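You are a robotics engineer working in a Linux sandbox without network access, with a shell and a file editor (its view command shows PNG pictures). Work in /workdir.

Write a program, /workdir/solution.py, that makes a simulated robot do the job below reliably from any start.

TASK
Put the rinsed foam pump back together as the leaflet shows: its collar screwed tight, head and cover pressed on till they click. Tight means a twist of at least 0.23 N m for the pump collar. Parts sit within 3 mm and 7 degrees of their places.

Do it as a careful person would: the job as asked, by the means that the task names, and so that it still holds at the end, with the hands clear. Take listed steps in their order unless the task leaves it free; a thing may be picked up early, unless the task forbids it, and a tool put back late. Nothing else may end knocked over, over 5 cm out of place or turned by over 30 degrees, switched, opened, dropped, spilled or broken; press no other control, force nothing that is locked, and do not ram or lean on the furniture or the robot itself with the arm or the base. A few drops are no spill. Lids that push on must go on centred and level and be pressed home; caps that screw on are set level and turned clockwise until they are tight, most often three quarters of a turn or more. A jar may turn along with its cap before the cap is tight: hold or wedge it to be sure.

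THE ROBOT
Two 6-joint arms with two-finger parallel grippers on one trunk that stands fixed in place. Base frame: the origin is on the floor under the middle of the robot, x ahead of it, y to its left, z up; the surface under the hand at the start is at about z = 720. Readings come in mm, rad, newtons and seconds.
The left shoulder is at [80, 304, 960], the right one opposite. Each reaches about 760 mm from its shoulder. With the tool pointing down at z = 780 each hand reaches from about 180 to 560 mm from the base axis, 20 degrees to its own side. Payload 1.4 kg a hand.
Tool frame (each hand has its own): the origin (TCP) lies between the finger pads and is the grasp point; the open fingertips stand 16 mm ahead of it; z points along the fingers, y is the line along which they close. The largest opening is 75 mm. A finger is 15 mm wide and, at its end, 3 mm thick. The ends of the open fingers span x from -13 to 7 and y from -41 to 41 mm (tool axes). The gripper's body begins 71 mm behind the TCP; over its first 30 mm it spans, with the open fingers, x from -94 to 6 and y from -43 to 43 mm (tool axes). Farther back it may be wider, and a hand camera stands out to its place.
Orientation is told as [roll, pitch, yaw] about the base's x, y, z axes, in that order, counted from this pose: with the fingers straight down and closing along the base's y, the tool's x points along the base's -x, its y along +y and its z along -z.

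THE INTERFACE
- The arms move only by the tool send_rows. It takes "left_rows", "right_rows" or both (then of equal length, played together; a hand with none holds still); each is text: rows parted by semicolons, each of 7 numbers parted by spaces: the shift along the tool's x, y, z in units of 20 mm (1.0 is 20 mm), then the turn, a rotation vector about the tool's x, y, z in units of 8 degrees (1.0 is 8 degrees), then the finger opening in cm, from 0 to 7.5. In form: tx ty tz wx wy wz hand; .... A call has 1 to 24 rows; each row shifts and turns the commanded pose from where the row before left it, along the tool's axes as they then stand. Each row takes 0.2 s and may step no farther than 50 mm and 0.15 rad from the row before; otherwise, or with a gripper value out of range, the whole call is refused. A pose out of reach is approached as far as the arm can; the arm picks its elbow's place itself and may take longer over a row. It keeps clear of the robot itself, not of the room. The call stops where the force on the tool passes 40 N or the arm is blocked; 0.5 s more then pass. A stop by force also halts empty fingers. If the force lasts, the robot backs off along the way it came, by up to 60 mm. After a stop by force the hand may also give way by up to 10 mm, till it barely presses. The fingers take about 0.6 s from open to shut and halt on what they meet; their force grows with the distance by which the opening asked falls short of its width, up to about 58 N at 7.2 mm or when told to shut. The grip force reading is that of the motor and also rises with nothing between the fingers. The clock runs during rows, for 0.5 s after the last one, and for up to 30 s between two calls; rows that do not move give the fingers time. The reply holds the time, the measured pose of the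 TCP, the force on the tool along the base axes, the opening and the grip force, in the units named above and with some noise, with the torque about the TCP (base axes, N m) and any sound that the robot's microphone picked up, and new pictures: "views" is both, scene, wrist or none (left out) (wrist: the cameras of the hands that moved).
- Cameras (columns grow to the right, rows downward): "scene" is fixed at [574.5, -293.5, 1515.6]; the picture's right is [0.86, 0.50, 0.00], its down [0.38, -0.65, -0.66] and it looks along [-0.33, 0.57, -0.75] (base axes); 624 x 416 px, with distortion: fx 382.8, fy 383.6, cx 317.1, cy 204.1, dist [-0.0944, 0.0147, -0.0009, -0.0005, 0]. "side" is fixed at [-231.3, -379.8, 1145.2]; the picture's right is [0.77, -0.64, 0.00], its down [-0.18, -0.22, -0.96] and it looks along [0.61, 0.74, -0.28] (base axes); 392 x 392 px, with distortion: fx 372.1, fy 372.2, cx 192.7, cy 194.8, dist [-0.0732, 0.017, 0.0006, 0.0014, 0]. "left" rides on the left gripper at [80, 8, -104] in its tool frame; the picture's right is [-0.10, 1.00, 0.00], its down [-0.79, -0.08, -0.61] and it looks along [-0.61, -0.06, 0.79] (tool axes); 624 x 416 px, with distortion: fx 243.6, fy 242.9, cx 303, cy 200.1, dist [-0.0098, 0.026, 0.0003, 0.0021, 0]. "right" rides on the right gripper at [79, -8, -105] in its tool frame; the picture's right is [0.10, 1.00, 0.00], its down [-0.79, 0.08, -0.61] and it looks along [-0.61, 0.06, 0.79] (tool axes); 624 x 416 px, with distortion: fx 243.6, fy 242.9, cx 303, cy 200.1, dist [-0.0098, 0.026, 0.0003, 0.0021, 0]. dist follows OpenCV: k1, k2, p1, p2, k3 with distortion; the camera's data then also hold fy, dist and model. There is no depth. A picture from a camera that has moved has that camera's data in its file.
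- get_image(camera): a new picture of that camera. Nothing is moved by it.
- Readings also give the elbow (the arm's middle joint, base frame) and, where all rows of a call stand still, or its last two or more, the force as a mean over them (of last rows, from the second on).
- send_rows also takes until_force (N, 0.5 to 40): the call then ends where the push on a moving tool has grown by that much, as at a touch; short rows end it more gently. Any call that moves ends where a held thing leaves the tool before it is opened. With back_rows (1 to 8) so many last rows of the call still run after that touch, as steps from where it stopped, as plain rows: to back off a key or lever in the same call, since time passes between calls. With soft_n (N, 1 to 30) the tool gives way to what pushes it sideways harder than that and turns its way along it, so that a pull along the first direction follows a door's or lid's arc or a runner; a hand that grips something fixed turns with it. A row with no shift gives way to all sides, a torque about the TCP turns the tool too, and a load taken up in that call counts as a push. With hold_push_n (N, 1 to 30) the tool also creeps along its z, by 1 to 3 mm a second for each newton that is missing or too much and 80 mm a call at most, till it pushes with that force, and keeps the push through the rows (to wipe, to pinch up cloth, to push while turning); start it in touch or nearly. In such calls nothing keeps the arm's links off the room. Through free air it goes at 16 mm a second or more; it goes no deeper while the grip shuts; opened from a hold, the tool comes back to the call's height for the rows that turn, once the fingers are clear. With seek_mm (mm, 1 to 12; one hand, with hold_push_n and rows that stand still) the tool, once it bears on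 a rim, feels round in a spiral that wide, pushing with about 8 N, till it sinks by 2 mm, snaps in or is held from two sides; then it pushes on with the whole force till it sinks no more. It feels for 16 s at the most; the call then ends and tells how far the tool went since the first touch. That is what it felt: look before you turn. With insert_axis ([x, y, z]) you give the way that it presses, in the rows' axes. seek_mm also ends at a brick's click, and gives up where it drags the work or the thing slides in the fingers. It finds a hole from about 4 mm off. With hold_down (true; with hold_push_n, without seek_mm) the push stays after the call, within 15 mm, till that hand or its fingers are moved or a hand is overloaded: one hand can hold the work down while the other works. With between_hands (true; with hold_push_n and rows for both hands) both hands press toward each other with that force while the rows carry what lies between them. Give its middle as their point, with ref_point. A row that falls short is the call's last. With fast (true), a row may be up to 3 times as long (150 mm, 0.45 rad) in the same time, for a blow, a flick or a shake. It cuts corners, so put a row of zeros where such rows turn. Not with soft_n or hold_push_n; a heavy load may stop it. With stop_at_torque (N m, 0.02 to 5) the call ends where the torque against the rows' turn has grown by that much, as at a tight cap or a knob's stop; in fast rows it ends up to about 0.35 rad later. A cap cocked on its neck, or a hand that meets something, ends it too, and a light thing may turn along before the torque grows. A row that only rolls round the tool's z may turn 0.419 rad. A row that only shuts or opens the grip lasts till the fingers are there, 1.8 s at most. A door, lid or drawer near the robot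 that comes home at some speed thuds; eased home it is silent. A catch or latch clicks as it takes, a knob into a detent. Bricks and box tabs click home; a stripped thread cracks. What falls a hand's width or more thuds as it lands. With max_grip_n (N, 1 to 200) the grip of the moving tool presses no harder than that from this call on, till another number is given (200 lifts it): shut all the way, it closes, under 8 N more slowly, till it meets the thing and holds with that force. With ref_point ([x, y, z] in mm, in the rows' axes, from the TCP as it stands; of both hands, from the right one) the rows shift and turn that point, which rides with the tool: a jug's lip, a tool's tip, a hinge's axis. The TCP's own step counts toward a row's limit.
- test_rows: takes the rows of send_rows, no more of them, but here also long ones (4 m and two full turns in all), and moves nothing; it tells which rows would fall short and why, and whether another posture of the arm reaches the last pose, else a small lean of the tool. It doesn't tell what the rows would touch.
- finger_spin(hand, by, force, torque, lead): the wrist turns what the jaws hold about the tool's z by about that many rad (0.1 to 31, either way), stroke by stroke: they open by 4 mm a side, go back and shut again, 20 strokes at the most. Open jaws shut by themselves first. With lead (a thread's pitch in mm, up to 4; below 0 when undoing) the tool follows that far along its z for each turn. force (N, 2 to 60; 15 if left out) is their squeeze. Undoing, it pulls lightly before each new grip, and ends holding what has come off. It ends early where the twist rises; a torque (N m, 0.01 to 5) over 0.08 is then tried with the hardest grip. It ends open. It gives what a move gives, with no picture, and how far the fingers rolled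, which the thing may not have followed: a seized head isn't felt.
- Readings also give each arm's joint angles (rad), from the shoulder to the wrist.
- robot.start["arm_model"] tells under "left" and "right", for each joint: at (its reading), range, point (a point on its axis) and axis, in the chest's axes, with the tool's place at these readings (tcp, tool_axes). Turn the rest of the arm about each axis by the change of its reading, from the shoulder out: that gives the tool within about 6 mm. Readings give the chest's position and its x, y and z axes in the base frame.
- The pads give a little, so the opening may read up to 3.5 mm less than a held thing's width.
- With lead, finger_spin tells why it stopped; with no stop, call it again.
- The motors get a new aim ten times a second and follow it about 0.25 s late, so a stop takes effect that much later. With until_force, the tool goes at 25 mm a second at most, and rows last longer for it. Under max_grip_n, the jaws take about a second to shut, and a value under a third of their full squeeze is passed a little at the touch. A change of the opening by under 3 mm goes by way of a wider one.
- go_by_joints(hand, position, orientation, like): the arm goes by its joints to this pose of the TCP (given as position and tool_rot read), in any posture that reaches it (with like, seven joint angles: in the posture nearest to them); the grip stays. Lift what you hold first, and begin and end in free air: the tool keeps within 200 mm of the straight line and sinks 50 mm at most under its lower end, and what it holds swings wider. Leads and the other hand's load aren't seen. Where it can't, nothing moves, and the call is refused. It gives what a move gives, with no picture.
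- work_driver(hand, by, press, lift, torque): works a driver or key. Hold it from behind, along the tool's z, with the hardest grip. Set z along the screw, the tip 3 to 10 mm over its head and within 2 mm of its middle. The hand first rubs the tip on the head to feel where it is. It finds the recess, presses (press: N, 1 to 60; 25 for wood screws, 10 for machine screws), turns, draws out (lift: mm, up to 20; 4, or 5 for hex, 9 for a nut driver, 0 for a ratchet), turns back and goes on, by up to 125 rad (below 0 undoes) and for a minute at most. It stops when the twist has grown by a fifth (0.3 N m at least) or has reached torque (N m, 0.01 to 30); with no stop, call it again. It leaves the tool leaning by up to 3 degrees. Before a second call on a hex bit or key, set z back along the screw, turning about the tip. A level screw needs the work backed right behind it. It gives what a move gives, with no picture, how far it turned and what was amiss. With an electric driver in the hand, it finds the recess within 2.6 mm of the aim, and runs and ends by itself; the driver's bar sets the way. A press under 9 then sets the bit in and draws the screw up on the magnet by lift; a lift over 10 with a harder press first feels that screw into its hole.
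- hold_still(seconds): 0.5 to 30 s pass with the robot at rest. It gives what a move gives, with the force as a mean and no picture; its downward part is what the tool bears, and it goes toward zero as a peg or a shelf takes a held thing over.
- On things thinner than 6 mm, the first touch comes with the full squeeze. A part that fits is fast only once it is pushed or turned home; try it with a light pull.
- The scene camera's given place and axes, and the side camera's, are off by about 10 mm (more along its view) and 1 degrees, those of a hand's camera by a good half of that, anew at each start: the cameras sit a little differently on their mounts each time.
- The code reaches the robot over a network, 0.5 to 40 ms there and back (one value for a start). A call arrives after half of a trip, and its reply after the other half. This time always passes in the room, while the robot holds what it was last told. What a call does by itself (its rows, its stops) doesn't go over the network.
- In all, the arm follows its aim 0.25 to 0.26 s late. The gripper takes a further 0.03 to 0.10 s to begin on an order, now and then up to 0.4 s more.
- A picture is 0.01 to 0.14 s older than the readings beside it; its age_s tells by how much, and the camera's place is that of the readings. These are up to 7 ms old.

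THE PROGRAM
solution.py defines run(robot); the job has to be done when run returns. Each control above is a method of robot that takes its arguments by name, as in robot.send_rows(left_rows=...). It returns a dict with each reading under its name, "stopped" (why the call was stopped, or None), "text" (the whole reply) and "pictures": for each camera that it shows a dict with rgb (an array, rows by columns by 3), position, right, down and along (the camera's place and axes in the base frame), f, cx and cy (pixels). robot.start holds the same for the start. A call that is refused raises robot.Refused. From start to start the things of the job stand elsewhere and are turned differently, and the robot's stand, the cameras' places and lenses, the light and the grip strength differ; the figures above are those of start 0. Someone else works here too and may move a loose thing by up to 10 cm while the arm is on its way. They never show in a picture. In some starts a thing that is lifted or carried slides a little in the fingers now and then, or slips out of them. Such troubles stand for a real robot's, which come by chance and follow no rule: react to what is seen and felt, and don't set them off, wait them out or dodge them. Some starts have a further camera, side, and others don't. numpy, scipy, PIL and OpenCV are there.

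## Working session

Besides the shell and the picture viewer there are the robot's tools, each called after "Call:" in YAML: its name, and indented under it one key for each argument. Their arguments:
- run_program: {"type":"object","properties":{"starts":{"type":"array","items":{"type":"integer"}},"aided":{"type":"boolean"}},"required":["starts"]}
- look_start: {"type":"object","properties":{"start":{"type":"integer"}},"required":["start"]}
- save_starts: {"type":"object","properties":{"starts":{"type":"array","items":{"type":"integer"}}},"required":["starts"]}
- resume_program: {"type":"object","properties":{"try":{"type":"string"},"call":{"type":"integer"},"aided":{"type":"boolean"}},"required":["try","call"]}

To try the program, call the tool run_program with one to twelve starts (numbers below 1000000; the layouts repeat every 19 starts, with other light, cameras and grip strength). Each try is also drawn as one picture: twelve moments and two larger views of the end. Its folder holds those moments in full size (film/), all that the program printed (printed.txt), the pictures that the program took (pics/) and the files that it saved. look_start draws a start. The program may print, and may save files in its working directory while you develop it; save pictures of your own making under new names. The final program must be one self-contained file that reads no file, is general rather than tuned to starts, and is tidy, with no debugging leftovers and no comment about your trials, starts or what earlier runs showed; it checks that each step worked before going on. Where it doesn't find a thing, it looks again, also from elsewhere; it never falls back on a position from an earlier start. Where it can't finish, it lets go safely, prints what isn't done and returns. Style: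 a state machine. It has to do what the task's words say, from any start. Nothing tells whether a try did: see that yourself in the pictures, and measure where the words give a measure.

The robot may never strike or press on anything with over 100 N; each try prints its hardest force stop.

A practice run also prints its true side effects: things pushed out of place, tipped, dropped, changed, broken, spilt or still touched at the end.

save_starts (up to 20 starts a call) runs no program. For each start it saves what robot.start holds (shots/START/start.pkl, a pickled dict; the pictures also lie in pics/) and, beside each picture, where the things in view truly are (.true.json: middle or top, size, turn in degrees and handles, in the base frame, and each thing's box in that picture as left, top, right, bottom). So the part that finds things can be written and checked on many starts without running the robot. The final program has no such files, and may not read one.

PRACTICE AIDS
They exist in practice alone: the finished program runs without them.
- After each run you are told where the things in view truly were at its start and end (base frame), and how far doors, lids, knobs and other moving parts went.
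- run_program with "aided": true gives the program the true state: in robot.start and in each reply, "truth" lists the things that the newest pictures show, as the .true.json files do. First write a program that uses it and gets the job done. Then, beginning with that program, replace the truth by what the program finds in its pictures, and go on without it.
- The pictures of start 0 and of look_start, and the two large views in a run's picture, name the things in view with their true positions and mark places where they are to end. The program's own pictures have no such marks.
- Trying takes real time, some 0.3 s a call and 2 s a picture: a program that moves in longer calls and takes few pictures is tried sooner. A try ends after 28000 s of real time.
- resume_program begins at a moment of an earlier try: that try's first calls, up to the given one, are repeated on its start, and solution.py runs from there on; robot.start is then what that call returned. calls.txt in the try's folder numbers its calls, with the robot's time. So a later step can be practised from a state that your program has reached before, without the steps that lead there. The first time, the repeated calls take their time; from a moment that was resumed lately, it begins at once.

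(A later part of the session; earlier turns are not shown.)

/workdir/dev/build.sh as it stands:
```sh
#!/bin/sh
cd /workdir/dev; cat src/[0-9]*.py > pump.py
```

```bash
cd /workdir; cat dev/src/1_geometry.py dev/src/2_parts.py
```

```text
"""Puts a foam pump back together with two arms.

The hand cameras survey the table; the same pictures calibrate the soft arms. Each part is then
picked, measured in the hand against the pump by both cameras, lowered in, and checked. Lengths are
in mm, angles in rad, and positions in the base frame unless a name says otherwise.
"""
from dataclasses import dataclass, replace
from itertools import islice, product

import cv2
import numpy as np
from scipy.optimize import least_squares
from scipy.sparse.csgraph import dijkstra
from scipy.spatial.distance import cdist
from scipy.spatial.transform import Rotation

TABLE = 720.0
UP = np.array([0.0, 0.0, 1.0])
DOWN = np.diag([-1.0, 1.0, -1.0])


class Setback(Exception):
    """A step did not work out; the state machine looks again and retries."""


# ---------------------------------------------------------------- geometry

def norm(v):
    return np.sqrt(np.einsum("...i,...i", v, v))


def unit(v):
    return v / np.maximum(norm(v), 1e-9)[..., None]


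def turn(vector):
    return Rotation.from_rotvec(vector).as_matrix()


def turn_vector(matrix):
    return Rotation.from_matrix(matrix).as_rotvec()


def about(axis, angle):
    angle = np.asarray(angle, float)
    rot = np.zeros(angle.shape + (3, 3))
    i, j = (axis + 1) % 3, (axis + 2) % 3
    rot[..., axis, axis] = 1
    rot[..., i, i] = rot[..., j, j] = np.cos(angle)
    rot[..., j, i], rot[..., i, j] = np.sin(angle), -np.sin(angle)
    return rot


def facing(yaw, lean=0.0, roll=0.0):
    """Tool axes with the fingers leaning from straight down toward the heading yaw."""
    return about(2, yaw) @ about(1, -np.asarray(lean)) @ about(0, roll) @ DOWN


def frame(axis):
    """Right-handed axes whose z is the given one; y is level, and the base's y where z is about plumb."""
    x = unit(np.cross([0, 1, 0] if abs(axis[2]) > 0.94 else np.cross(UP, axis), axis))
    return np.c_[x, np.cross(axis, x), axis]


def angle_between(a, b):
    return np.arctan2(norm(np.cross(a, b)), a @ b)


def swing_onto(a, b):
    """The shortest rotation that takes the direction a to b."""
    return turn(unit(np.cross(a, b)) * angle_between(a, b))


def circle(count):
    return np.arange(count) * 2 * np.pi / count


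def grid(*axes):
    return np.stack(np.meshgrid(*axes, indexing="ij"), -1).reshape(-1, len(axes)).astype(float)


def span(half, step):
    return np.arange(-int(half / step), int(half / step) + 1) * step


# ---------------------------------------------------------------- the arm's build

JOINT_LOW = np.array([-2.5, -1.536, -1.536, -3.107, -1.536, -2.059])
JOINT_HIGH = np.array([2.5, 2.059, 1.483, -0.035, 1.536, 2.059])
LINKS = np.array([264.0, np.hypot(245, 60), 74.0])
ELBOW_BEND = np.arctan2(245, 60)
TO_WRIST = np.array([-44.0, 0.0, -166.2])
FINGERTIP = 16.0
ERROR_SPREAD = np.repeat([4.0, 2.0, 10.0, 1.0], [6, 3, 3, 3])


def forward(base, q):
    """TCP, tool axes, and the places of shoulder, elbow and the two wrist joints."""
    pitch = np.cumsum(q[..., 1:4], -1) + [0, ELBOW_BEND, np.pi]
    zero = np.zeros(q.shape[:-1] + (1,))
    out = 20 + np.concatenate([zero, np.cumsum(LINKS * np.sin(pitch), -1)], -1)
    high = np.concatenate([zero, np.cumsum(LINKS * np.cos(pitch), -1)], -1)
    chain = base + np.stack([out * np.cos(q[..., :1]), out * np.sin(q[..., :1]), high], -1)
    rot = (about(2, q[..., 0]) @ about(1, pitch[..., 2] - np.pi)
           @ about(0, q[..., 4]) @ about(2, q[..., 5]) @ DOWN)
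    return chain[..., 3, :] - rot @ TO_WRIST, rot, chain


def inverse(base, tcp, rot):
    wrist = tcp + rot @ TO_WRIST - base
    heading = np.arctan2(wrist[..., 1], wrist[..., 0])
    m = about(2, -heading) @ rot @ DOWN
    pitch = np.arctan2(m[..., 0, 2], m[..., 2, 2])
    out = norm(wrist[..., :2]) - 20 + LINKS[2] * np.sin(pitch)
    high = wrist[..., 2] + LINKS[2] * np.cos(pitch)
    upper, fore = LINKS[:2]
    bend = np.arccos(np.clip((out ** 2 + high ** 2 - upper ** 2 - fore ** 2) / (2 * upper * fore), -1, 1))
    shoulder = np.arctan2(out, high) - np.arctan2(fore * np.sin(bend), upper + fore * np.cos(bend))
    elbow = bend - ELBOW_BEND
    return np.stack([heading, shoulder, elbow, pitch - shoulder - elbow,
                     -np.arcsin(np.clip(m[..., 1, 2], -1, 1)), np.arctan2(m[..., 1, 0], m[..., 1, 1])], -1)


def joint_room(q):
    """How far the joints are from their limits and the elbow from being stretched."""
    return np.minimum(np.minimum(q - JOINT_LOW, JOINT_HIGH - q).min(-1), 0.6 * (q[..., 2] + ELBOW_BEND - 0.2))


def joint_error(error, q):
    """What the true joints differ from the read ones: six offsets and three sags, in 0.01 rad."""
    tcp, rot, chain = forward(np.zeros(3), q)
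    weight = tcp + rot @ [-44, 0, -120]
    out = np.stack([np.cos(q[..., 0]), np.sin(q[..., 0]), 0 * q[..., 0]], -1)
    lever = ((weight[..., None, :] - chain[..., :3, :]) * out[..., None, :]).sum(-1) / 300
    change = np.zeros(q.shape) + error[:6]
    change[..., 1:4] += error[6:9] * (lever - [0.9, 0.5, 0])
    return change / 100


def finger_balls():
    """Balls (x, y, z, radius) that fill the finger on the tool's +y side when it is shut."""
    balls = []
    for z in (13.5, 8, 1, -8, -19, -32, -47, -61):
        far = np.interp(z, [-62, -42, 16], [-94, -57, -6.5])
        radius = np.interp(z, [-53, -11, 16], [12.5, 3.7, 2.0])
        count = 2 + int((6.6 - far) / (2 * radius + 6))
        balls += [(x, radius, z, radius) for x in np.linspace(6.6 - radius, far + radius, count)]
    return np.array(balls)


FINGER_BALLS = finger_balls()
PALM_BALLS = np.vstack([np.c_[grid([-81, -56, -31, -6], [-31, 0, 31], [-86]), np.full(12, 17.0)],
                        [(-44, 0, -125, 40), (-44, 0, -160, 42)]])
CAMERA_BALLS = np.array([(86, 0, -113, 24), (50, 0, -125, 10), (20, 0, -130, 10)], float)

# The outlines of the two fingers as the left hand's camera sees them when they are shut.
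FINGER_OUTLINES = np.array([
    [(6.88, -24.8, -59.48), (6.57, -25.04, -52.77), (6.62, -7.36, -10.89), (6.46, -2.81, 15.36),
     (6.75, -0.11, 16.69), (-6.76, 0.32, 15.32), (-56.66, -2.73, -41.62)],
    [(4.31, 24.9, -60.95), (5.98, 23.6, -48.44), (6.57, 7.35, -10.92), (6.44, 2.81, 15.36),
     (6.74, 0.16, 16.66), (-6.8, -0.34, 15.3), (-46.93, 1.91, -30.59)]])


def hand_balls(gap):
    """Groups of balls in tool axes: two fingers, the palm, the camera."""
    finger = FINGER_BALLS + [0, gap / 2, 0, 0]
    return [finger, finger * [1, -1, 1, 1], PALM_BALLS, CAMERA_BALLS]


def link_balls(chain):
    """Balls along the upper arm, the forearm and the wrist, with the wrist's motor."""
    elbow, knuckle, wrist = chain[..., 1, :], chain[..., 2, :], chain[..., 3, :]
    along = unit(knuckle - elbow)
    level = unit((knuckle - chain[..., 0, :]) * [1, 1, 0])
    side = np.cross(UP, level)
    back = np.cross(along, side)
    motor = np.cross(unit(wrist - knuckle), side)
    centres = [chain[..., 0, :] * (1 - f) + elbow * f for f in (0.5, 0.75, 1)]
    centres += [elbow * (1 - f) + knuckle * f + back * 50 * (1 - f) for f in (0.15, 0.35, 0.55, 0.78, 1)]
    centres += [wrist, wrist + motor * 58]
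    centres = np.stack(centres, -2)
    return np.concatenate([centres, np.full(centres.shape[:-1] + (1,), 44.0)], -1)


def carried(balls, tcp, rot):
    """Balls in tool axes, placed at one pose or at many."""
    centres = tcp[..., None, :] + balls[:, :3] @ np.swapaxes(rot, -1, -2)
    return np.concatenate([centres, np.broadcast_to(balls[:, 3:], centres.shape[:-1] + (1,))], -1)


# ---------------------------------------------------------------- the parts

class Kind:
    """A part as a solid of revolution.

    The profile, (radius, height), runs from the foot up the outside and down the inside. The tint
    is the mix of red, green and blue in which the part is brighter than its surroundings (none for
    a part that is told by its fine texture), and contrast is by about how much at least. A pale or
    black part is also told by the run of its faint edges. The part is held with squeeze newtons at the first of
    the heights pinches, and at any of them to be set down again.
    """

    def __init__(self, name, profile, tint, contrast, pinches=(0.0,), squeeze=0.0, clear=False):
        self.name, self.contrast, self.squeeze, self.clear = name, contrast, squeeze, clear
        self.pinches, self.pinch = pinches, pinches[0]
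        self.profile = np.array(profile, float)
        self.tint = None if tint is None else np.array(tint, np.float32)
        self.pale, self.faint = tint is GREY, tint in (GREY, BLACK)
        self.radius, self.height = self.profile.max(0)
        self.stands = self.height < 5 * self.profile[1, 0]
        section = np.zeros((int(self.height * 5) + 12, int(self.radius * 5) + 12), np.uint8)
        corners = self.profile - (self.profile[:, :1] == 0) * [1, 0]
        cv2.fillPoly(section, [np.round((corners * 5 + [0, 5]) * 16).astype(np.int32)], 1, shift=4)
        self.section = section > 0
        self.core = cv2.erode(section, np.ones((3, 3), np.uint8), borderType=cv2.BORDER_REPLICATE) > 0
        self.field = cv2.distanceTransform(1 - np.pad(section, ((150, 150), (0, 150))), cv2.DIST_L2, 0) / 5
        self.known_edges = {}
        heights = np.arange(0.5, self.height)
        self.bulk = np.average(heights, weights=[self.radius_at(h, h) ** 2 for h in heights]) - self.height / 2

    def width_at(self, height):
        return 2 * self.radius_at(height - 3, height + 3)

    def radius_at(self, low, high):
        rows = self.section[max(int(low * 5) + 5, 0):max(int(high * 5) + 6, 0)]
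        return np.nonzero(rows.any(0))[0].max() / 5 if rows.any() else 0.0

    def distance(self, radial, height):
        cell = np.stack([height * 5 + 155, radial * 5], -1)
        inside = np.clip(cell, 0, np.array(self.field.shape) - 1)
        row, column = np.moveaxis(np.round(inside).astype(int), -1, 0)
        return np.hypot(self.field[row, column], norm(cell - inside) / 5)

    def hit(self, section, starts, ways, reach):
        points = starts[:, None] + reach[None, :, None] * ways[:, None]
        row = np.clip(np.round(points[..., 2] * 5 + 5).astype(int), 0, section.shape[0] - 1)
        column = np.minimum(np.round(norm(points[..., :2]) * 5).astype(int), section.shape[1] - 1)
        return section[row, column].any(1)

    def edges(self, eye):
        """Points, tangents and outward ways (zero off the outline) of the edges seen from eye."""
        sight = eye - UP * self.height / 2
        key = (round(np.arctan2(sight[2], norm(sight[:2])) / 0.03), round(np.log(max(norm(sight), 60)) / 0.06))
        if key not in self.known_edges:
            rise, distance = key[0] * 0.03, np.exp(key[1] * 0.06)
            spot = distance * np.array([abs(np.cos(rise)), 0, np.sin(rise)]) + UP * self.height / 2
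            self.known_edges[key] = self.trace_edges(spot, distance / 100)
        return self.known_edges[key] @ about(2, np.arctan2(eye[1], eye[0])).T

    def trace_edges(self, eye, step):
        def swept(pairs, angles):
            return np.stack(np.broadcast_arrays(pairs[..., 0] * np.cos(angles), pairs[..., 0] * np.sin(angles),
                                                pairs[..., 1]), -1)

        runs = np.diff(self.profile, axis=0)
        normals = unit(runs[:, ::-1] * [1, -1])
        found = []
        for k, (start, run, normal) in enumerate(zip(self.profile, runs, normals)):
            cosine = (start[0] - normal[1] * (eye[2] - start[1]) / max(normal[0], 1e-6)) / eye[0]
            if normal[0] > 1e-3 and abs(cosine) < 1:
                count = max(1, int(norm(run) / step))
                line = start + (np.arange(count)[:, None] + 0.5) / count * run
                for angle in np.arccos(cosine) * np.array([[1], [-1]]) * np.ones(count):
                    found.append([swept(line, angle), swept(unit(run), angle), swept(normal, angle)])
            before = normals[k - 1]
            if k and start[0] > 0 and before[0] * normal[1] > before[1] * normal[0]:
                count = max(6, int(2 * np.pi * start[0] / step))
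                angle = (np.arange(count) + 0.5) * 2 * np.pi / count
                ring = swept(start, angle)
                lit = [((eye - ring) * swept(n, angle)).sum(1) > 0 for n in (before, normal)]
                rim = lit[0] != lit[1]
                keep = rim | (lit[0] & lit[1] & (before @ normal < 0.8))
                tangent = swept(np.array([1.0, 0]), angle + np.pi / 2)
                found.append([ring[keep], tangent[keep], (swept(before + normal, angle) * rim[:, None])[keep]])
        points, tangents, normals = np.concatenate(found, 1)
        sight = unit(eye - points)
        reach = np.arange(0.8, np.hypot(self.height, 2 * self.radius), 0.8)
        outward = unit(np.cross(tangents, sight))
        outward *= np.sign((outward * normals).sum(1))[:, None]
        outward[self.hit(self.section, points + 0.8 * outward, sight, np.r_[-reach, reach])] = 0
        return np.array([points, tangents, outward])[:, ~self.hit(self.core, points, sight, reach)]

    def rests(self):
        """Ways to lie on the table other than upright: the axis' slope and the middle's height."""
        hull = cv2.convexHull(np.vstack([self.profile, self.profile * [-1, 1]]).astype(np.float32))[:, 0]
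        middle = np.array([0, self.height / 2])
        found = []
        for a, b in zip(hull, np.roll(hull, -1, 0)):
            inward = unit((b - a)[::-1] * [1, -1])
            inward *= np.sign(inward @ (middle - a))
            steady = 0 < (middle + [0, self.bulk] - a) @ unit(b - a) < norm(b - a)
            if steady and norm(b - a) > 0.15 * self.height and inward[0] >= 0 and inward[1] < 0.9:
                found.append((np.arccos(np.clip(inward[1], -1, 1)), inward @ (middle - a)))
        return found


GREY, BLACK = (0.33, 0.33, 0.33), (-0.33, -0.33, -0.33)
BOTTLE = Kind("bottle", [(0, 0), (27, 0), (29, 2), (29, 88), (26.8, 96), (19.5, 103), (19.5, 118), (16.6, 118),
                         (16.6, 100), (26, 88), (26, 3), (0, 3)], GREY, 0.1, pinches=(111, 75, 45), squeeze=30)
BARREL = Kind("barrel", [(0, 0), (2.5, 0), (2.5, 44), (7.5, 48), (7.5, 74), (16, 82), (16, 106), (19, 106), (19, 114),
                         (14.3, 114), (14.3, 83), (5.8, 75), (5.8, 50), (0, 50)], (-1, 0, 1), 0.15, pinches=(110, 88, 60), squeeze=35)
SPRING = Kind("spring", [(0, 0), (4.9, 0), (4.9, 36), (0, 36)], None, 0.1, pinches=(32, 18), squeeze=10)
PIN = Kind("pin", [(0, 0), (0.8, 0), (2.5, 4.5), (2.5, 26), (4.8, 26), (4.8, 28.5), (2.5, 28.5), (2.5, 44), (1.5, 46), (0, 46)],
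           (1, -0.5, -0.5), 0.15, pinches=(42, 14), squeeze=12)
PISTON = Kind("piston", [(0, 0), (13.5, 0), (13.5, 10), (6.2, 10), (6.2, 47.2), (4, 47.2), (4, 12), (0, 12)],
              (-0.5, 1, -0.5), 0.1, pinches=(38, 24), squeeze=35)
COLLAR = Kind("collar", [(20.5, 0), (25.4, 0), (25.4, 14.4), (23, 14.4), (23, 24), (10, 24), (10, 30.3), (6.8, 30.3),
                         (6.8, 20.5), (20.5, 20.5), (20.5, 0)], (0.5, 0.5, -1), 0.2, pinches=(9.5,), squeeze=35)
MESH = Kind("mesh", [(0, 0), (3.5, 0), (3.5, 10), (6, 10), (6, 20), (0, 20)], (1, 0, -1), 0.2, pinches=(18, 14), squeeze=20)
HEAD = Kind("head", [(6.3, 0), (9.2, 0), (9.2, 20), (15.5, 22), (15.5, 28), (14, 29.4), (0, 29.4), (0, 21), (6.3, 21),
                     (6.3, 0)], BLACK, 0.15, pinches=(23,), squeeze=35)
COVER = Kind("cover", [(0, 0), (26, 0), (26, 52), (24, 54), (0, 54)], GREY, 0.03, pinches=(33, 20), squeeze=35, clear=True)
HOUSING = Kind("housing", [(0, 0), (29, 0), (29, 115), (22, 127), (0, 130)], (-1, 0, 1), 0.06, clear=True)

# The leaflet's order, with the height of each part's foot over the table in the finished pump.
SEAT = {BOTTLE: 0.0, BARREL: 12.0, SPRING: 62.0, PIN: 72.0, PISTON: 100.5, COLLAR: 105.8, MESH: 138.0,
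        HEAD: 137.0, COVER: 120.2}
PUMP_BELOW_MESH = tuple(SEAT)[:6]
HOLDER_PLATE, HOLDER_RAIL = 5.0, 20.0


@dataclass
class Body:
    """A part where it is believed to be. What lies under floor is hidden in something else."""
    kind: Kind
    middle: np.ndarray
    axis: np.ndarray
    floor: float = -np.inf
    score: float = 0.0

    def at(self, height):
        return self.middle + self.axis * (height - self.kind.height / 2)

    @property
    def upright(self):
        return self.axis[2] > 0.94

    def moved(self, shift, rot=np.eye(3)):
        return Body(self.kind, shift + rot @ self.middle, rot @ self.axis, score=self.score)

    def distance(self, points):
        offset = points - self.at(0)
        height = offset @ self.axis
        return self.kind.distance(norm(offset - height[..., None] * self.axis), height)

    def balls(self):
        """Small balls that trace the part's skin from inside."""
        found = []
        for height in np.linspace(2, self.kind.height - 2, 2 + int(self.kind.height / 12)):
            radius = self.kind.radius_at(height - 2, height + 2)
            ring = about(2, circle(8 if radius > 8 else 1))[:, :, 0] @ frame(self.axis).T * (radius - 2) * (radius > 8)
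            found += [np.r_[self.at(height) + spoke, 2.0] for spoke in ring]
        return np.array(found)


def standing(kind, xy, foot=0.0, floor=-np.inf):
    return Body(kind, np.array([xy[0], xy[1], TABLE + foot + kind.height / 2]), UP, TABLE + floor)
```

```bash
cd /workdir; cat dev/src/4_room.py dev/src/5_arm.py
```

```text
# ---------------------------------------------------------------- the room

def block(origin, axes, low, high):
    low, high = np.array(low, float), np.array(high, float)
    return origin + axes @ (low + high) / 2, axes, (high - low) / 2


class Room:
    """The parts on the table, and named lists of boxes for all else that the arms must keep clear of.

    While a part is missing, the table counts as higher by clutter, the height of that part. Each
    time that a part is not where it seemed to be, it is noted in missed with that place.
    """

    def __init__(self, chest):
        self.parts, self.clutter, self.missed = {}, 0.0, []
        self.blocks = {"robot": [block(chest, np.eye(3), low, high) for low, high in (
            ((-300, -430, -400), (167, 430, -88)), ((-300, -75, -90), (-10, 75, 900)),
            ((0, 240, -90), (122, 360, 40)), ((0, -360, -90), (122, -240, 40)))]}

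    def distance(self, points, without=()):
        """From each point to the nearest thing, up to 90 mm."""
        flat = points.reshape(-1, 3)
        nearest = np.full(len(flat), 90.0) if "table" in without else np.minimum(flat[:, 2] - TABLE - self.clutter, 90)
        x, y, z = np.ascontiguousarray(flat.T)

        def within(middle, reach):
            return np.nonzero((z < middle[2] + reach[2]) & (np.abs(x - middle[0]) < reach[0])
                              & (np.abs(y - middle[1]) < reach[1]))[0]

        for name, blocks in self.blocks.items():
            for middle, axes, half in blocks if name not in without else ():
                near = within(middle, np.abs(axes) @ half + 90)
                out = np.abs(axes.T @ (flat[near] - middle).T) - half[:, None]
                nearest[near] = np.minimum(nearest[near], norm(np.maximum(out, 0).T) + np.minimum(out.max(0), 0))
        for kind, body in self.parts.items():
            if kind not in without:
                near = within(body.middle, np.abs(body.axis) * kind.height / 2 + kind.radius + 90)
                nearest[near] = np.minimum(nearest[near], body.distance(flat[near]))
        return nearest.reshape(points.shape[:-1])

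    def in_sight(self, eyes, points, without=()):
        """Whether nothing known stands between eyes and points."""
        way = eyes - points
        reach = np.minimum(np.arange(12, 200, 5.0), norm(way)[..., None])
        lines = np.broadcast_to(points, way.shape)[..., None, :] + reach[..., None] * unit(way)[..., None, :]
        return self.distance(lines, (*without, "table")).min(-1) > 1

    def behind_holder(self, eye, points):
        hidden = np.zeros(len(points), bool)
        for middle, axes, half in self.blocks.get("holder", ())[2:]:
            start, way = (eye - middle) @ axes, (points - eye) @ axes + 1e-9
            near, far = (-np.sign(way) * half - start) / way, (np.sign(way) * half - start) / way
            hidden |= (near.max(1) < np.minimum(far.min(1), 1)) & (far.min(1) > 0)
        return hidden

    def is_free(self, point, kind):
        """Whether a point is outside all things but the given part, and not in or over an upright one."""
        point = np.r_[point[:2], max(point[2], TABLE + HOLDER_PLATE + 3)]
        inside = [norm(point[:2] - other.middle[:2]) < other.kind.radius + 2
                  for other in self.parts.values() if other.kind is not kind and abs(other.axis[2]) > 0.94]
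        return not any(inside) and self.distance(point, (kind, "table", *["holder"] * (kind is PIN))) > 0.5

    def has_room_for(self, body):
        if body.upright and body.kind is not PIN and self.distance(body.at(3.5), (body.kind, "table")) < 3:
            return False
        return all(self.is_free(body.at(share * body.kind.height), body.kind) for share in (0.4, 0.6, 0.85))


WORK_AREA = (160, -190), (630, 530)


def around(xy, reach):
    return np.maximum(xy[:2] - reach, WORK_AREA[0]), np.minimum(xy[:2] + reach, WORK_AREA[1])


def spots(views, kind, region, level=None):
    """Places where most views show a patch like the part, on the table or at a level over it, the likeliest first."""
    (x0, y0), (x1, y1) = region
    xs, ys = np.arange(x0, x1, 3.0), np.arange(y0, y1, 3.0)
    points = grid(xs, ys, [TABLE + (level or min(kind.radius, kind.height / 2) + 3)]).reshape(len(xs), len(ys), 3)
    total, weight = 0.0, 0.5
    for view in views:
        pixels = view.project(points)
        seen = sample(view.open, pixels) * np.minimum(1, 300 / norm(points - view.eye)).astype(np.float32) ** 2
        image = sample(view.channel(kind.tint, 1.0), pixels) * seen
        fine, wide = (cv2.GaussianBlur(image, (0, 0), s) / (cv2.GaussianBlur(seen, (0, 0), s) + 1e-3)
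                      for s in (kind.radius / 8, 4 + kind.radius / 2.5))
        total, weight = total + seen * np.tanh((fine - wide) / (2 * kind.contrast)), weight + seen
    merit = cv2.GaussianBlur(total / weight, (0, 0), kind.radius / 6)
    while merit.max() > 0:
        xy = points.reshape(-1, 3)[merit.argmax(), :2]
        merit[norm(points[..., :2] - xy) < 12 + kind.radius / 2] = -1
        yield xy


def other_ways(kind, xy):
    """A part lying or upside down, with the bulk of its outline over xy."""
    for slope, level in kind.rests():
        for heading in circle(24) if slope < 2.9 else [] if kind is SPRING else [0.0]:
            axis = np.array([np.sin(slope) * np.cos(heading), np.sin(slope) * np.sin(heading), np.cos(slope)])
            yield Body(kind, np.r_[xy - kind.bulk * axis[:2], TABLE + level], axis)


def nearest_views(views, room, body, count=6):
    ends = np.array([body.at(0), body.middle, body.at(body.kind.height)])
    ends[:, 2] = np.maximum(ends[:, 2], TABLE + 8)
    views = [view for view in views if view.shows(ends).any()]
    if not views:
        return views
    clear = room.in_sight(np.array([view.eye for view in views])[:, None], ends, (body.kind,))
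    shown = (clear & [view.shows(ends) for view in views]).sum(1)
    order = np.argsort([norm(view.eye - body.middle) for view in views] - 150 * shown)
    return [views[k] for k in order[:count] if shown[k]]


def refine(views, body):
    """A rough find, fitted to the views and scored anew."""
    spread = (6, 6, 0.7, 0.0002) if abs(body.axis[2]) > 0.99 else (6, 6, 2.5, 0.15 if len(views) > 1 else 0.02, 0.15)
    body, = fit(views, [body], [spread], reaches=(3.5, 2.5, 1.5, 1.5))
    return best_shift(views, body, np.zeros((1, 3)))


def locate(view, body, reach):
    """A body found anew in one picture, up to reach mm from where it is believed to be."""
    (moved,), _ = likeliest([sightings(view, [body], (), reach)], [(1,)], [(reach / 2, reach / 2, 2.5)])
    return refine([view], replace(body, middle=body.middle + moved))


def reconcile(views, body):
    """A find fitted to each view by itself, since their cameras may be some mm apart from where they seem."""
    each = [locate(view, body, 9) for view in views]
    return Body(body.kind, np.mean([seen.middle for seen in each], 0), unit(sum(seen.axis for seen in each)),
                body.floor, np.mean([seen.score for seen in each]))


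def standing_ways(room, kind, xy):
    """A part upright at xy: the way it is put ready and, close to the holder, on its plate."""
    by_holder = kind is not PIN and any(norm(np.maximum(np.abs((np.r_[xy, TABLE] - middle) @ axes) - half, 0)) < 12
                                        for middle, axes, half in room.blocks.get("holder", ()))
    return [as_laid_out(kind, xy)] + [standing(kind, xy, HOLDER_PLATE)] * by_holder


def scan(views, room, kind, region):
    """Rough places of a large upright part, the likeliest first."""
    (x0, y0), (x1, y1) = region
    found = []
    for xy in grid(np.arange(x0 + 35, x1 + 35, 70), np.arange(y0 + 35, y1 + 35, 70)):
        near = nearest_views(views, room, standing(kind, xy), 4)
        found.append(best_shift(near, standing(kind, xy), grid(span(36, 3.6), span(36, 3.6), [0]), 36))
    return [body.middle[:2] for body in sorted(found, key=lambda body: -body.score)]


def search(views, room, kind, region, expected=None):
    """The best find of a part in a region of the table, or None. Less will do where it is expected."""
    def free(places, count):
        places = (xy for xy in places if room.is_free(np.r_[xy, TABLE + kind.radius], kind))
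        return [(xy, nearest_views(views, room, standing(kind, xy))) for xy in islice(places, count)]

    patches, found = free(spots(views, kind, region), 10), []
    shifts = grid(span(18, 2), span(18, 2), [0])
    for xy, near in [] if kind is BARREL else free(scan(views, room, kind, region), 6) if kind.pale else patches:
        found += filter(room.has_room_for, [best_shift(near, body, shifts) for body in standing_ways(room, kind, xy)])
    if max((body.score for body in found), default=0) < (0.55 if kind.pale else 0.7):
        shifts = grid(span(15, 2.5), span(15, 2.5), [0])
        for xy, near in patches[:4]:
            found += filter(room.has_room_for, [best_shift(near[:4], body, shifts) for body in other_ways(kind, xy)])
    found = [body for body in found if sum(k is kind and norm(body.middle - at) < 12 for k, at in room.missed) < 3]
    found.sort(key=lambda body: body.score)
    found = found[-3:] + list({round(body.axis[2], 2): body for body in found[:-3]}.values())
    best, merit = None, -np.inf
    for body in found:
        near = nearest_views(views, room, body)
        body = refine(near, body)
        apart = reconcile(near, body) if len(views) == len(near) == 2 else body
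        if apart.score + 0.06 * body.upright > merit:
            best, merit = max(body, apart, key=lambda body: body.score), apart.score + 0.06 * body.upright
    if best is None:
        return None
    least = ({BOTTLE: 0.4, HEAD: 0.44} if best.upright else {SPRING: 0.58, COVER: 0.55, HEAD: 0.44}).get(kind, 0.48)
    if expected is not None and norm(best.middle - expected) < 15:
        least = 0.42 if kind.pale else 0.38
    return best if best.score > least else None


def search_neck(views, kind, foot, region):
    """The upright bottle, found by the barrel or the collar that sits on its neck, or None."""
    floor, shifts = BOTTLE.height * (kind is BARREL), grid(span(14, 2), span(14, 2), [0])
    found = [refine([view], best_shift([view], standing(kind, xy, foot, floor), shifts))
             for view in views[-2:] for xy in islice(spots([view], kind, region, BOTTLE.height + 6), 3)]
    best = max(found, key=lambda body: body.score, default=None)
    return replace(standing(BOTTLE, best.middle), score=best.score) if best and best.score > 0.48 else None


def outline_of(corners, step):
    """Edge points, tangents and outward ways of a flat polygon."""
    corners = np.array(corners, float)
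    found = []
    for a, b in zip(corners, np.roll(corners, -1, 0)):
        along = unit(b - a)
        away = a - corners.mean(0)
        count = max(1, int(norm(b - a) / step))
        found += [(a + f * (b - a), along, unit(away - along * (away @ along))) for f in (np.arange(count) + 0.5) / count]
    return np.array(found).transpose(1, 0, 2)


def best_placing(views, outlines, placings, shifts):
    """Merit, origin and axes at which outlines, each with its tint, fit the views best."""
    best = -np.inf, None, None
    for origin, axes in placings:
        merit = 0
        for edges, tint in outlines:
            placed = edges @ axes.T + np.array([origin, np.zeros(3), np.zeros(3)])[:, None]
            merit = merit + match(views, lambda _: placed, tint, 0.15, shifts, 40)
        if merit.max() > best[0]:
            best = merit.max(), origin + shifts[merit.argmax()], axes
    return best


def cage_top():
    """The outlines of the white top of the holder's cage and of the hole in it, in the holder's axes."""
    hole = outline_of([120, 0, 84] + 8.5 * about(2, circle(20))[:, :, 0], 9) * np.array([1, 1, -1])[:, None, None]
    return [(outline_of([(91, -22, 84), (149, -22, 84), (149, 22, 84), (91, 22, 84)], 4), GREY), (hole, GREY)]


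def align(view, holder, point):
    """Shifts a view's camera so that it sees the holder's cage where the map has it, if point is beside that."""
    middle, axes, _ = holder[4]
    if norm((point - middle)[:2]) > 60:
        return
    found = origin = middle - axes @ [120, 0, 81]
    for steps in (span(13, 1), span(1.2, 0.3)):
        merit, found, _ = best_placing([view], cage_top(), [(found, axes)], grid(steps, steps, steps))
    trace("align", merit, origin - found)
    if merit - (norm(origin - found) / 25) ** 2 > 0.95:
        view.place(view.shift + origin - found)
        view.mask()


def find_holder(views, pin):
    """The holder's plate, its rail with the pin in the middle, and the cage at its end."""
    views = sorted(views, key=lambda view: norm(view.eye - pin.middle))[:7]
    outlines = [(outline_of([(-71, -30, 5), (158, -30, 5), (158, 30, 5), (-71, 30, 5)], 10), GREY), cage_top()[0]]
    origin = np.r_[pin.middle[:2], TABLE]
    axes = best_placing(views, outlines, [(origin, about(2, a)) for a in circle(150)], grid([-2, 2], [-2, 2], [0]))[2]
    axes = best_placing(views, outlines, [(origin, axes @ about(2, a)) for a in span(0.04, 0.008)], np.zeros((1, 3)))[2]
    return [block(origin, axes, low, high) for low, high in (
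        ((-71, -30, -9), (158, 30, HOLDER_PLATE)), ((-65, -12, 0), (69, 12, HOLDER_RAIL)),
        ((91, -22, 0), (96, 22, 84)), ((144, -22, 0), (149, 22, 84)), ((91, -22, 78), (149, 22, 84)),
        ((91, -22, 0), (149, 22, 12)))]


def find_leaflet(views):
    """The leaflet on its stand, found by the yellow disc on it and then by its edges."""
    slope = about(1, -1.1)
    middle = slope @ [46, -126, 0]
    disc = outline_of(middle + 31 * about(2, circle(30))[:, :, 0] @ slope.T, 20), COLLAR.tint
    sheet = outline_of(np.array([(0, 210, 0), (0, -210, 0), (120, -210, 0), (120, 210, 0)]) @ slope.T, 12), GREY
    places = [(np.r_[xy, TABLE], np.eye(3)) for xy in grid(np.arange(450, 680, 60), np.arange(0, 420, 60))]
    origin = best_placing(views, [disc], places, grid(span(30, 4), span(30, 4), [0]))[1]
    places = [(origin + middle - about(2, a) @ middle, about(2, a)) for a in span(0.15, 0.015)]
    _, origin, axes = best_placing(views, [disc, sheet], places, grid(span(8, 2), span(8, 2), [0]))
    return [block(origin, axes @ slope, (-5, -214, -150), (302, 214, 4))]


def find_housings(views, rightmost):
    """The row of tall filter housings on the right, and all that stands beyond it."""
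    region = (180, -330), (600, min(-90, rightmost - 40))
    shifts = grid(span(18, 2), span(18, 2), [0])
    found = [best_shift(views, standing(HOUSING, xy), shifts) for xy in islice(spots(views, HOUSING, region), 10)]
    best = max(found, key=lambda body: body.score + 0.002 * body.middle[1])
    edge = best.middle[1] + HOUSING.radius + 6
    return [block(np.zeros(3), np.eye(3), (150, -900, 0), (best.middle[0] + 230, edge, TABLE + HOUSING.height + 4)),
            block(np.zeros(3), np.eye(3), (480, -900, 0), (900, edge - 90, 1100))]


def find_wall(views):
    """The wall on the left, found by the dark gap along the table's edge."""
    ys = np.arange(380, 640, 2.0)
    points = grid(ys, np.arange(240, 460, 8.0), [TABLE])[:, [1, 0, 2]].reshape(len(ys), -1, 3)
    total, weight = 0.0, 1e-3
    for view in views:
        pixels = view.project(points)
        seen = sample(view.open, pixels) * (300 / norm(points - view.eye)) ** 4
        total, weight = total + seen * sample(view.channel(GREY), pixels), weight + seen
    light = total / weight
    dip = np.median(np.minimum(light[:-16], light[16:]) - light[8:-8], 1)
    return [block(np.zeros(3), np.eye(3), (0, ys[8 + dip.argmax()] - 3, 0), (900, 900, 1500))]


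# ---------------------------------------------------------------- the arms

class Link:
    """The robot and its latest reply."""

    def __init__(self, robot):
        self.robot, self.reply, self.snaps = robot, robot.start, 0

    def send(self, **arguments):
        try:
            self.reply = self.robot.send_rows(**arguments)
        except self.robot.Refused as refusal:
            raise Setback(f"a motion was refused: {refusal}") from None
        self.snaps += any(line.startswith("heard") and ("snap" in line or "click" in line)
                          for line in self.reply["text"].splitlines())

    def look(self, *arms):
        self.send(views="wrist", **{arm.name + "_rows": arm.row(np.zeros(3), np.zeros(3)) for arm in arms})
        return [View(self.reply["pictures"][arm.name], arm) for arm in arms]


class Arm:
    """One arm: its readings, its calibration, what it holds (in tool axes) and its motions."""

    def __init__(self, link, room, name):
        self.link, self.room, self.name = link, room, name
        self.side = 1 if name == "left" else -1
        self.base = np.array(link.reply["chest position"]) + [60, 300 * self.side, 0]
        self.parked = self.base + [200, 20 * self.side, 40], facing(0.1 * self.side)
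        self.other, self.load, self.held_gap, self.barred = None, [], 0.0, []
        self.error, self.offset = np.zeros(15), np.zeros(3)
        self.opening = min(75.0, self.gap)
        picture = link.reply["pictures"][name]
        tcp, rot = self.reading()
        axes = np.array([picture["right"], picture["down"], picture["along"]]).T
        self.eye, self.eye_axes = find_mount(picture, rot.T @ (picture["position"] - tcp), rot.T @ axes,
                                             self.side, self.gap)

    def read(self, what):
        return np.array(self.link.reply[self.name + "_" + what], float)

    @property
    def gap(self):
        return max(float(self.read("finger_gap")), 0.0)

    def reading(self):
        return self.read("position"), Rotation.from_euler("xyz", self.read("tool_rot")).as_matrix() @ DOWN

    def joints(self):
        return inverse(self.base, *self.reading())

    def true_pose(self, q, error=None):
        error = self.error if error is None else error
        tcp, rot, _ = forward(self.base, q + joint_error(error, q))
        return tcp + error[9:12] + rot @ error[12:], rot

    def pose(self):
        return self.true_pose(self.joints())

    def solve(self, tcp, rot):
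        """The joint readings at which the tool truly has this pose."""
        q = inverse(self.base, tcp - self.error[9:12] - rot @ self.error[12:], rot)
        return q - joint_error(self.error, q - joint_error(self.error, q))

    def held(self):
        return [body.moved(*self.pose()) for body in self.load]

    def take(self, bodies):
        tcp, rot = self.pose()
        self.load, self.held_gap = [body.moved(-rot.T @ tcp, rot.T) for body in bodies], self.gap

    def faces(self, point):
        """Whether a point is well in view of the hand's camera."""
        tcp, rot = self.pose()
        sight = (point - tcp - rot @ self.eye) @ rot @ self.eye_axes
        return norm(sight) < 290 and unit(sight)[2] > 0.7

    def outline(self):
        """The arm as it stands, in groups of balls whose convex hulls cover it."""
        q = self.joints()
        links = link_balls(forward(self.base, q + joint_error(self.error, q))[2])
        return [carried(balls, *self.pose()) for balls in hand_balls(self.gap)] + [links[2:8], links[7:]]

    def balls(self, q, gap=None, load=()):
        """The arm at some joints, as balls with the margin that each piece needs."""
        finger, thumb, palm, camera = hand_balls(self.gap if gap is None else gap)
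        hand = np.vstack([finger, thumb, palm + [0, 0, 0, 4], camera + [0, 0, 0, 5]] + [body.balls() for body in load])
        links = link_balls(forward(self.base, q + joint_error(self.error, q))[2]) + [0, 0, 0, 8]
        return np.concatenate([links[..., 2:, :], carried(hand, *self.true_pose(q))], -2)

    def clearance(self, q, gap=None, load=(), without=(), beside=None, low=False):
        """The room left round the arm at each row of joints, and to the balls beside, if given.

        With low, being close to the table does not count as long as it is not touched.
        """
        free = np.full(len(q), -100.0)
        good = joint_room(q) > 0.03
        if good.any():
            balls = self.balls(q[good], gap, load)
            space = self.room.distance(balls[..., :3], (*without, "table") if low else without)
            space = np.where(balls[..., 2] - balls[..., 3] < TABLE, np.minimum(space, balls[..., 2] - TABLE), space)
            upper = balls[:, :1, :3] - self.base
            hand = balls[:, 5:, :3] - self.base
            share = np.clip((hand * upper).sum(-1, keepdims=True) / LINKS[0] ** 2, 0, 1)
            space[:, 5:] = np.minimum(space[:, 5:], norm(hand - share * upper) - 46)
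            for k in range(0, len(balls), 32) if beside is not None else ():
                apart = (cdist(balls[k:k + 32, :, :3].reshape(-1, 3), beside[:, :3]) - beside[:, 3]).min(1)
                space[k:k + 32] = np.minimum(space[k:k + 32], apart.reshape(-1, space.shape[1]))
            free[good] = (space - balls[..., 3]).min(1)
        return free

    def shuns(self, q):
        """For each row of joints, how often the arm has failed to get to about there."""
        return (np.abs(q[..., None, :] - np.reshape(self.barred, (-1, 6))).max(-1) < 0.15).sum(-1)

    def row(self, shift, rotation):
        return " ".join(f"{v:.4f}" for v in (*shift / 20, *np.degrees(rotation) / 8, self.opening / 10))

    def play(self, tcps, rots, **options):
        """Runs through read poses. False where a stop that the options asked for ended it early."""
        tcp, rot = self.reading()
        rows = []
        for next_tcp, next_rot in zip(tcps, rots):
            shift, rotation = rot.T @ (next_tcp - tcp), turn_vector(rot.T @ next_rot)
            count = 1 + int(max(norm(shift) / 48, norm(rotation) / 0.147))
            rows += [self.row(turn(-k / count * rotation) @ shift / count, rotation / count) for k in range(count)]
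            tcp, rot = next_tcp, next_rot
        for first in range(0, len(rows), 24):
            self.link.send(**{self.name + "_rows": ";".join(rows[first:first + 24])}, **options)
            if self.load and not self.holds():
                raise Setback(f"the {self.load[0].kind.name} left the fingers")
            if "out of reach" in self.link.reply["text"]:
                self.barred.append(inverse(self.base, tcp, rot))
                raise Setback(f"the {self.name} arm could not get there")
            if self.link.reply["stopped"]:
                if "until_force" in options or "stop_at_torque" in options:
                    return False
                raise Setback(self.link.reply["stopped"])
        return True

    def holds(self):
        return self.gap > max(0.6 * self.held_gap - 0.5, 0.6)

    @staticmethod
    def eased(steps):
        share = np.linspace(0, 1, 2 + int(1.5 * steps))[1:, None]
        return share * share * (3 - 2 * share)

    def line(self, tcp, rot=None, step=20, **options):
        """Goes straight to a pose. Each call also makes up for what the last one fell short."""
        q = self.solve(tcp, self.pose()[1] if rot is None else rot)
        if joint_room(q) < -0.05:
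            raise Setback(f"a pose is out of the {self.name} arm's reach")
        (start, start_rot), (end, end_rot, _) = self.reading(), forward(self.base, q)
        rotation = turn_vector(start_rot.T @ end_rot)
        share = self.eased(max(norm(end - start) / step, norm(rotation) / min(0.13, step / 100)))
        return self.play(start + share * (end - start), start_rot @ turn(share * rotation), **options)

    def settle(self, tcp, rot, within=1.2):
        """Makes up for sag and friction, but does not go on pushing against something."""
        rest = self.read("ft_force")
        for _ in range(3):
            if norm(self.pose()[0] - tcp) < within or norm(self.read("ft_force") - rest) > 7:
                break
            self.line(tcp, rot, step=8)

    def nudge(self, shift):
        """A small shift in a single row, which scatters less than a longer motion does."""
        tcp, rot = self.reading()
        self.play([tcp + rot @ self.pose()[1].T @ shift], [rot])

    def twist(self, angle):
        """Turns the hand about the plumb line through what it pinches."""
        tcp, rot = self.pose()
        rotation = rot.T @ (angle * UP)
        pinch = np.array([0, 0, PINCH_DEPTH])
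        self.link.send(**{self.name + "_rows": self.row(pinch - turn(rotation) @ pinch, rotation)})

    def swing(self, goal):
        """Goes to some joints with all of them turning evenly."""
        start = self.joints()
        tcps, rots, _ = forward(self.base, start + np.linspace(0, 1, 21)[:, None] * (goal - start))
        turns = norm(turn_vector(rots[1:] @ rots[:-1].transpose(0, 2, 1)))
        steps = 20 * max(norm(np.diff(tcps, axis=0)).max() / (25 if self.load else 40), turns.max() / 0.14)
        self.play(*forward(self.base, start + self.eased(steps) * (goal - start))[:2])

    def travel(self, tcp, rot):
        """Goes to a pose by a way that keeps clear of everything."""
        goal = self.solve(tcp, rot)
        if np.abs(goal - self.joints()).max() > 0.015:
            for q in self.route(self.joints(), goal):
                self.swing(q)

    def route(self, start, goal):
        """Joints to pass from start to goal: the cheapest way through a web whose legs are checked as needed."""
        beside = self.other.balls(self.other.joints(), load=self.other.load)
        ends = np.array([start, goal])
        end_free, end_tcps = self.clearance(ends, None, self.load, (), beside), self.true_pose(ends)[0]
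        if end_free[1] < min(-6, end_free[0]):
            self.barred.append(goal)
            raise Setback(f"there is no room for the {self.name} arm where it should go")
        near = np.vstack([self.ways_out(q) for q in ends])
        spread = np.random.default_rng(0).normal(0, 0.35, (8,) + near.shape)
        nodes = np.vstack([near, (near + spread).reshape(-1, 6)])
        nodes = np.vstack([ends, nodes[self.clearance(nodes, None, self.load, (), beside) > 2]])
        costs, checked = cdist(nodes, nodes, "chebyshev") + 0.15, set()
        while len(checked) < 900:
            before = dijkstra(costs, indices=1, return_predecessors=True)[1]
            path = [0]
            while path[-1] != 1 and path[-1] >= 0:
                path.append(before[path[-1]])
            if path[-1] < 0:
                break
            legs = [leg for leg in zip(path, path[1:]) if frozenset(leg) not in checked]
            if not legs:
                return nodes[path[1:]]
            for a, b in legs:
                way = np.linspace(nodes[a], nodes[b], 3 + int(costs[a, b] / 0.05))
                wanted = np.minimum(20, (end_free + 0.3 * norm(self.true_pose(way)[0][:, None] - end_tcps)).min(1) - 1)
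                free = self.clearance(way, None, self.load, (), beside)
                blocked = ((free - np.minimum(wanted, 0.5 * wanted)).min() < -1 or free[1:-1].min() < -50
                           or self.shuns(way[cdist(way, ends, "chebyshev").min(1) > 0.3]).any())
                costs[a, b] = costs[b, a] = np.inf if blocked else costs[a, b] + 0.3 * max((wanted - free).max(), 0)
                checked.add(frozenset((a, b)))
        self.barred.append(goal)
        raise Setback(f"the {self.name} arm has no clear way")

    def ways_out(self, q):
        """Joints to pass on leaving q: above it, behind it, and drawn in toward the shoulder."""
        tcp, rot = self.true_pose(q)
        drawn_in = np.array([q[0], -0.15, 0.15, 0.0, 0.0, q[5]])
        back = tcp + np.array([30 * UP, 70 * UP, 140 * UP, -50 * rot[:, 2], -90 * rot[:, 2] + 30 * UP,
                               90 * unit((self.base - tcp) * [1, 1, 0]) + 30 * UP])
        return np.vstack([self.solve(back, np.array([rot] * len(back))), (q + drawn_in) / 2, drawn_in])

    def park(self):
        self.travel(*self.parked)

    def grip(self, opening, squeeze=None):
        self.opening = float(np.clip(opening, 0, 75))
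        options = {"max_grip_n": squeeze} if squeeze else {}
        self.link.send(**{self.name + "_rows": self.row(np.zeros(3), np.zeros(3))}, **options)
```

```bash
cd /workdir; cat dev/t_dry.py dev/t_mc.py dev/both.sh dev/t_top.py
```

```text
"""Dry run of the whole state machine on a kinematic stand-in, vision stubbed."""
import os; os.environ['OMP_NUM_THREADS']=os.environ['OPENBLAS_NUM_THREADS']='1'
from t_top import *; import pump,io,contextlib,traceback
def dry(s,change=None):
    job=setup(s); rb=job.link.robot; job.surveyed=True; o=[]; t0=time.time(); pump.MOST_SETBACKS=4
    if change: change(job)
    class V: pass
    job.link.look=lambda *arms:[V() for a in arms]
    pump.best_shift=lambda v,b,s,**k:replace(b,score=1); pump.refine=lambda v,b:b
    pump.sightings=lambda *a:None; pump.likeliest=lambda *a:(np.zeros((1,3)),[1.0])
    pump.search=lambda v,room,kind,region,e=None:room.parts.get(kind); pump.locate=lambda v,b,r:replace(b,score=1)
    def nozzle(v,b): return np.array([np.cos(s),np.sin(s),0])
    pump.search_neck=lambda *a:None; pump.find_nozzle=nozzle; pump.align=lambda *a:None; pump.find_in_bore=lambda *a:np.zeros(3)
    class V:
        eye=np.array([300,200,2000.])
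        shift=np.zeros(3)
        def shows(s,p): return False
    def compare(arm,extra,spread,reach): return {**{b.kind:replace(b,score=1) for b in job.outside()},extra.kind:replace(extra,score=1)}
    job.compare=compare
    def trace(what,*a):
        if what=='grip':
            g=a[0]; rb.w={g.arm.name:g.width}
            if a[1] or g.merit<1.3 or g.arm.side<0: o.append('%s:%s p%d o%d a%d l%.1f m%.1f%s'%(g.body.kind.name[:3],g.arm.name[0],g.pinch,g.play,g.aside,angle_between(-g.rot[:,2],g.body.axis),g.merit,' SHIFT' if a[1] else ''))
        if what=='twist': rb.r['left_ft_torque']=np.add(rb.r['left_ft_torque'],[0,0,0.1])
        if what=='check':
            job.link.snaps=1
            if a[0].kind in (BARREL,MESH): o.append('at%s'%job.spot.round())
    pump.trace=trace
    pr=job.pinch_round
    def pinch_round(arm,kind,sq): rb.w[arm.name]=2*kind.radius; pr(arm,kind,sq)
    job.pinch_round=pinch_round
    rel=job.release
    def release(arm,*a): rel(arm,*a); rb.w={}
    job.release=release; job.survey=job.choose
    out=io.StringIO()
    with contextlib.redirect_stdout(out):
        try: job.run()
        except Exception: print(traceback.format_exc())
    return '%s %s | %s calls %d t%.0f'%(s,' | '.join(o),out.getvalue().replace("setback: the head's nozzle would be between the fingers\n",'N ').replace('The pump is assembled.','OK').replace('\nsetback','; ').strip()[:900],rb.n,time.time()-t0)
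if __name__=='__main__':
    for s in map(int,sys.argv[1:]): print(dry(s),flush=True)
"""Monte Carlo: can a part be gripped where it may have been moved or have fallen?"""
import os; os.environ['OMP_NUM_THREADS']=os.environ['OPENBLAS_NUM_THREADS']='1'
from t_top import *
for s in map(int,sys.argv[1:]):
    job=setup(s); room=job.room; rng=np.random.default_rng(s); bad=[]; n=0; t0=time.time()
    home=dict(room.parts)
    for kind in (BARREL,SPRING,SPRING,PIN,PISTON,COLLAR,MESH,MESH,HEAD,COVER):
        room.parts={k:b for k,b in home.items() if list(SEAT).index(k)>=list(SEAT).index(kind)}
        spot=next(free_spots(room,BOTTLE,1))[1]; job.pump=list(SEAT)[:list(SEAT).index(kind)]; job.run_down=COLLAR in job.pump; job.put_pump(spot)
        for _ in range(100):
            xy=home[kind].middle[:2]+rng.uniform(55,100)*about(2,rng.uniform(0,7))[:2,0]
            ways=list(other_ways(kind,xy)); lying=kind in (BARREL,PIN) or kind in (MESH,SPRING) and rng.random()<0.7
            body=ways[rng.integers(len(ways))] if lying else standing(kind,xy)
            if room.distance(body.balls()[:,:3],(kind,'table')).min()>6 and 190<xy[0]<600: break
        room.parts[kind]=body; n+=1
        seat,rise=standing(kind,spot,SEAT[kind]),JOINTS[kind].hover-SEAT[kind]
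        m,g,_=best_grip(job.arms,body,[kind.pinch],[(0,seat)],rise)
        if g is None: m,g,_=best_grip(job.arms,body,kind.pinches,waysides(job.arms,body,seat,rise),60)
        if g is None: bad.append('%s %s %s'%(kind.name,body.middle.round(),body.axis))
        elif g.skew: bad.append('(skew %s %s)'%(kind.name,body.middle.round()))
    print(s,n,bad,'t%.0f'%(time.time()-t0),flush=True)
#!/bin/sh
cd /workdir/dev; sh build.sh; export OMP_NUM_THREADS=1 OPENBLAS_NUM_THREADS=1
python3 $1 0 1 2 3 4 5 6 7 8 9 > /tmp/a.txt 2>&1 &  python3 $1 10 11 12 13 14 15 16 17 18 > /tmp/b.txt 2>&1; wait; cat /tmp/a.txt /tmp/b.txt
from t_plan import *
def setup(s):
    S=pickle.load(open(f'surveys/{s}.pkl','rb')); E,P=pickle.load(open(f'surveys/cal{s}.pk','rb')); blocks,parts=pickle.load(open(f'surveys/map{s}.pk','rb'))
    rb=Fake(S[0]); rb.w={}; job=Job(rb); room=job.room; room.blocks=blocks
    for a,e in zip(job.arms,E): a.error=e
    room.parts={k:Body(k,*parts[k.name]) for k in SEAT}
    if s==14: _,_,_,T=survey(s); room.parts[SPRING]=Body(SPRING,T['spring'][0]['c'],UP)
    return job
def top(room,label):
    g=grid(np.arange(700,100,-2.),np.arange(600,-250,-2.)); im=np.zeros((len(g),3),np.uint8)+40
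    for z,c in ((723,(90,90,90)),(732,(150,150,150)),(750,(120,200,120)),(790,(80,160,255)),(845,(80,80,255))):
        im[room.distance(np.c_[g,np.full(len(g),z)],('table',))<1.5]=c
    im=im.reshape(300,-1,3).copy()
    for k,b in room.parts.items(): cv2.putText(im,k.name[:3],(int((600-b.middle[1])/2)+4,int((700-b.middle[0])/2)),0,0.35,(255,255,255))
    cv2.putText(im,str(label),(4,16),0,0.6,(0,255,255)); return im
if __name__=='__main__':
    from mont import mont
    mont([top(setup(s).room,s) for s in map(int,sys.argv[1:])],'/tmp/top.png',4)
```

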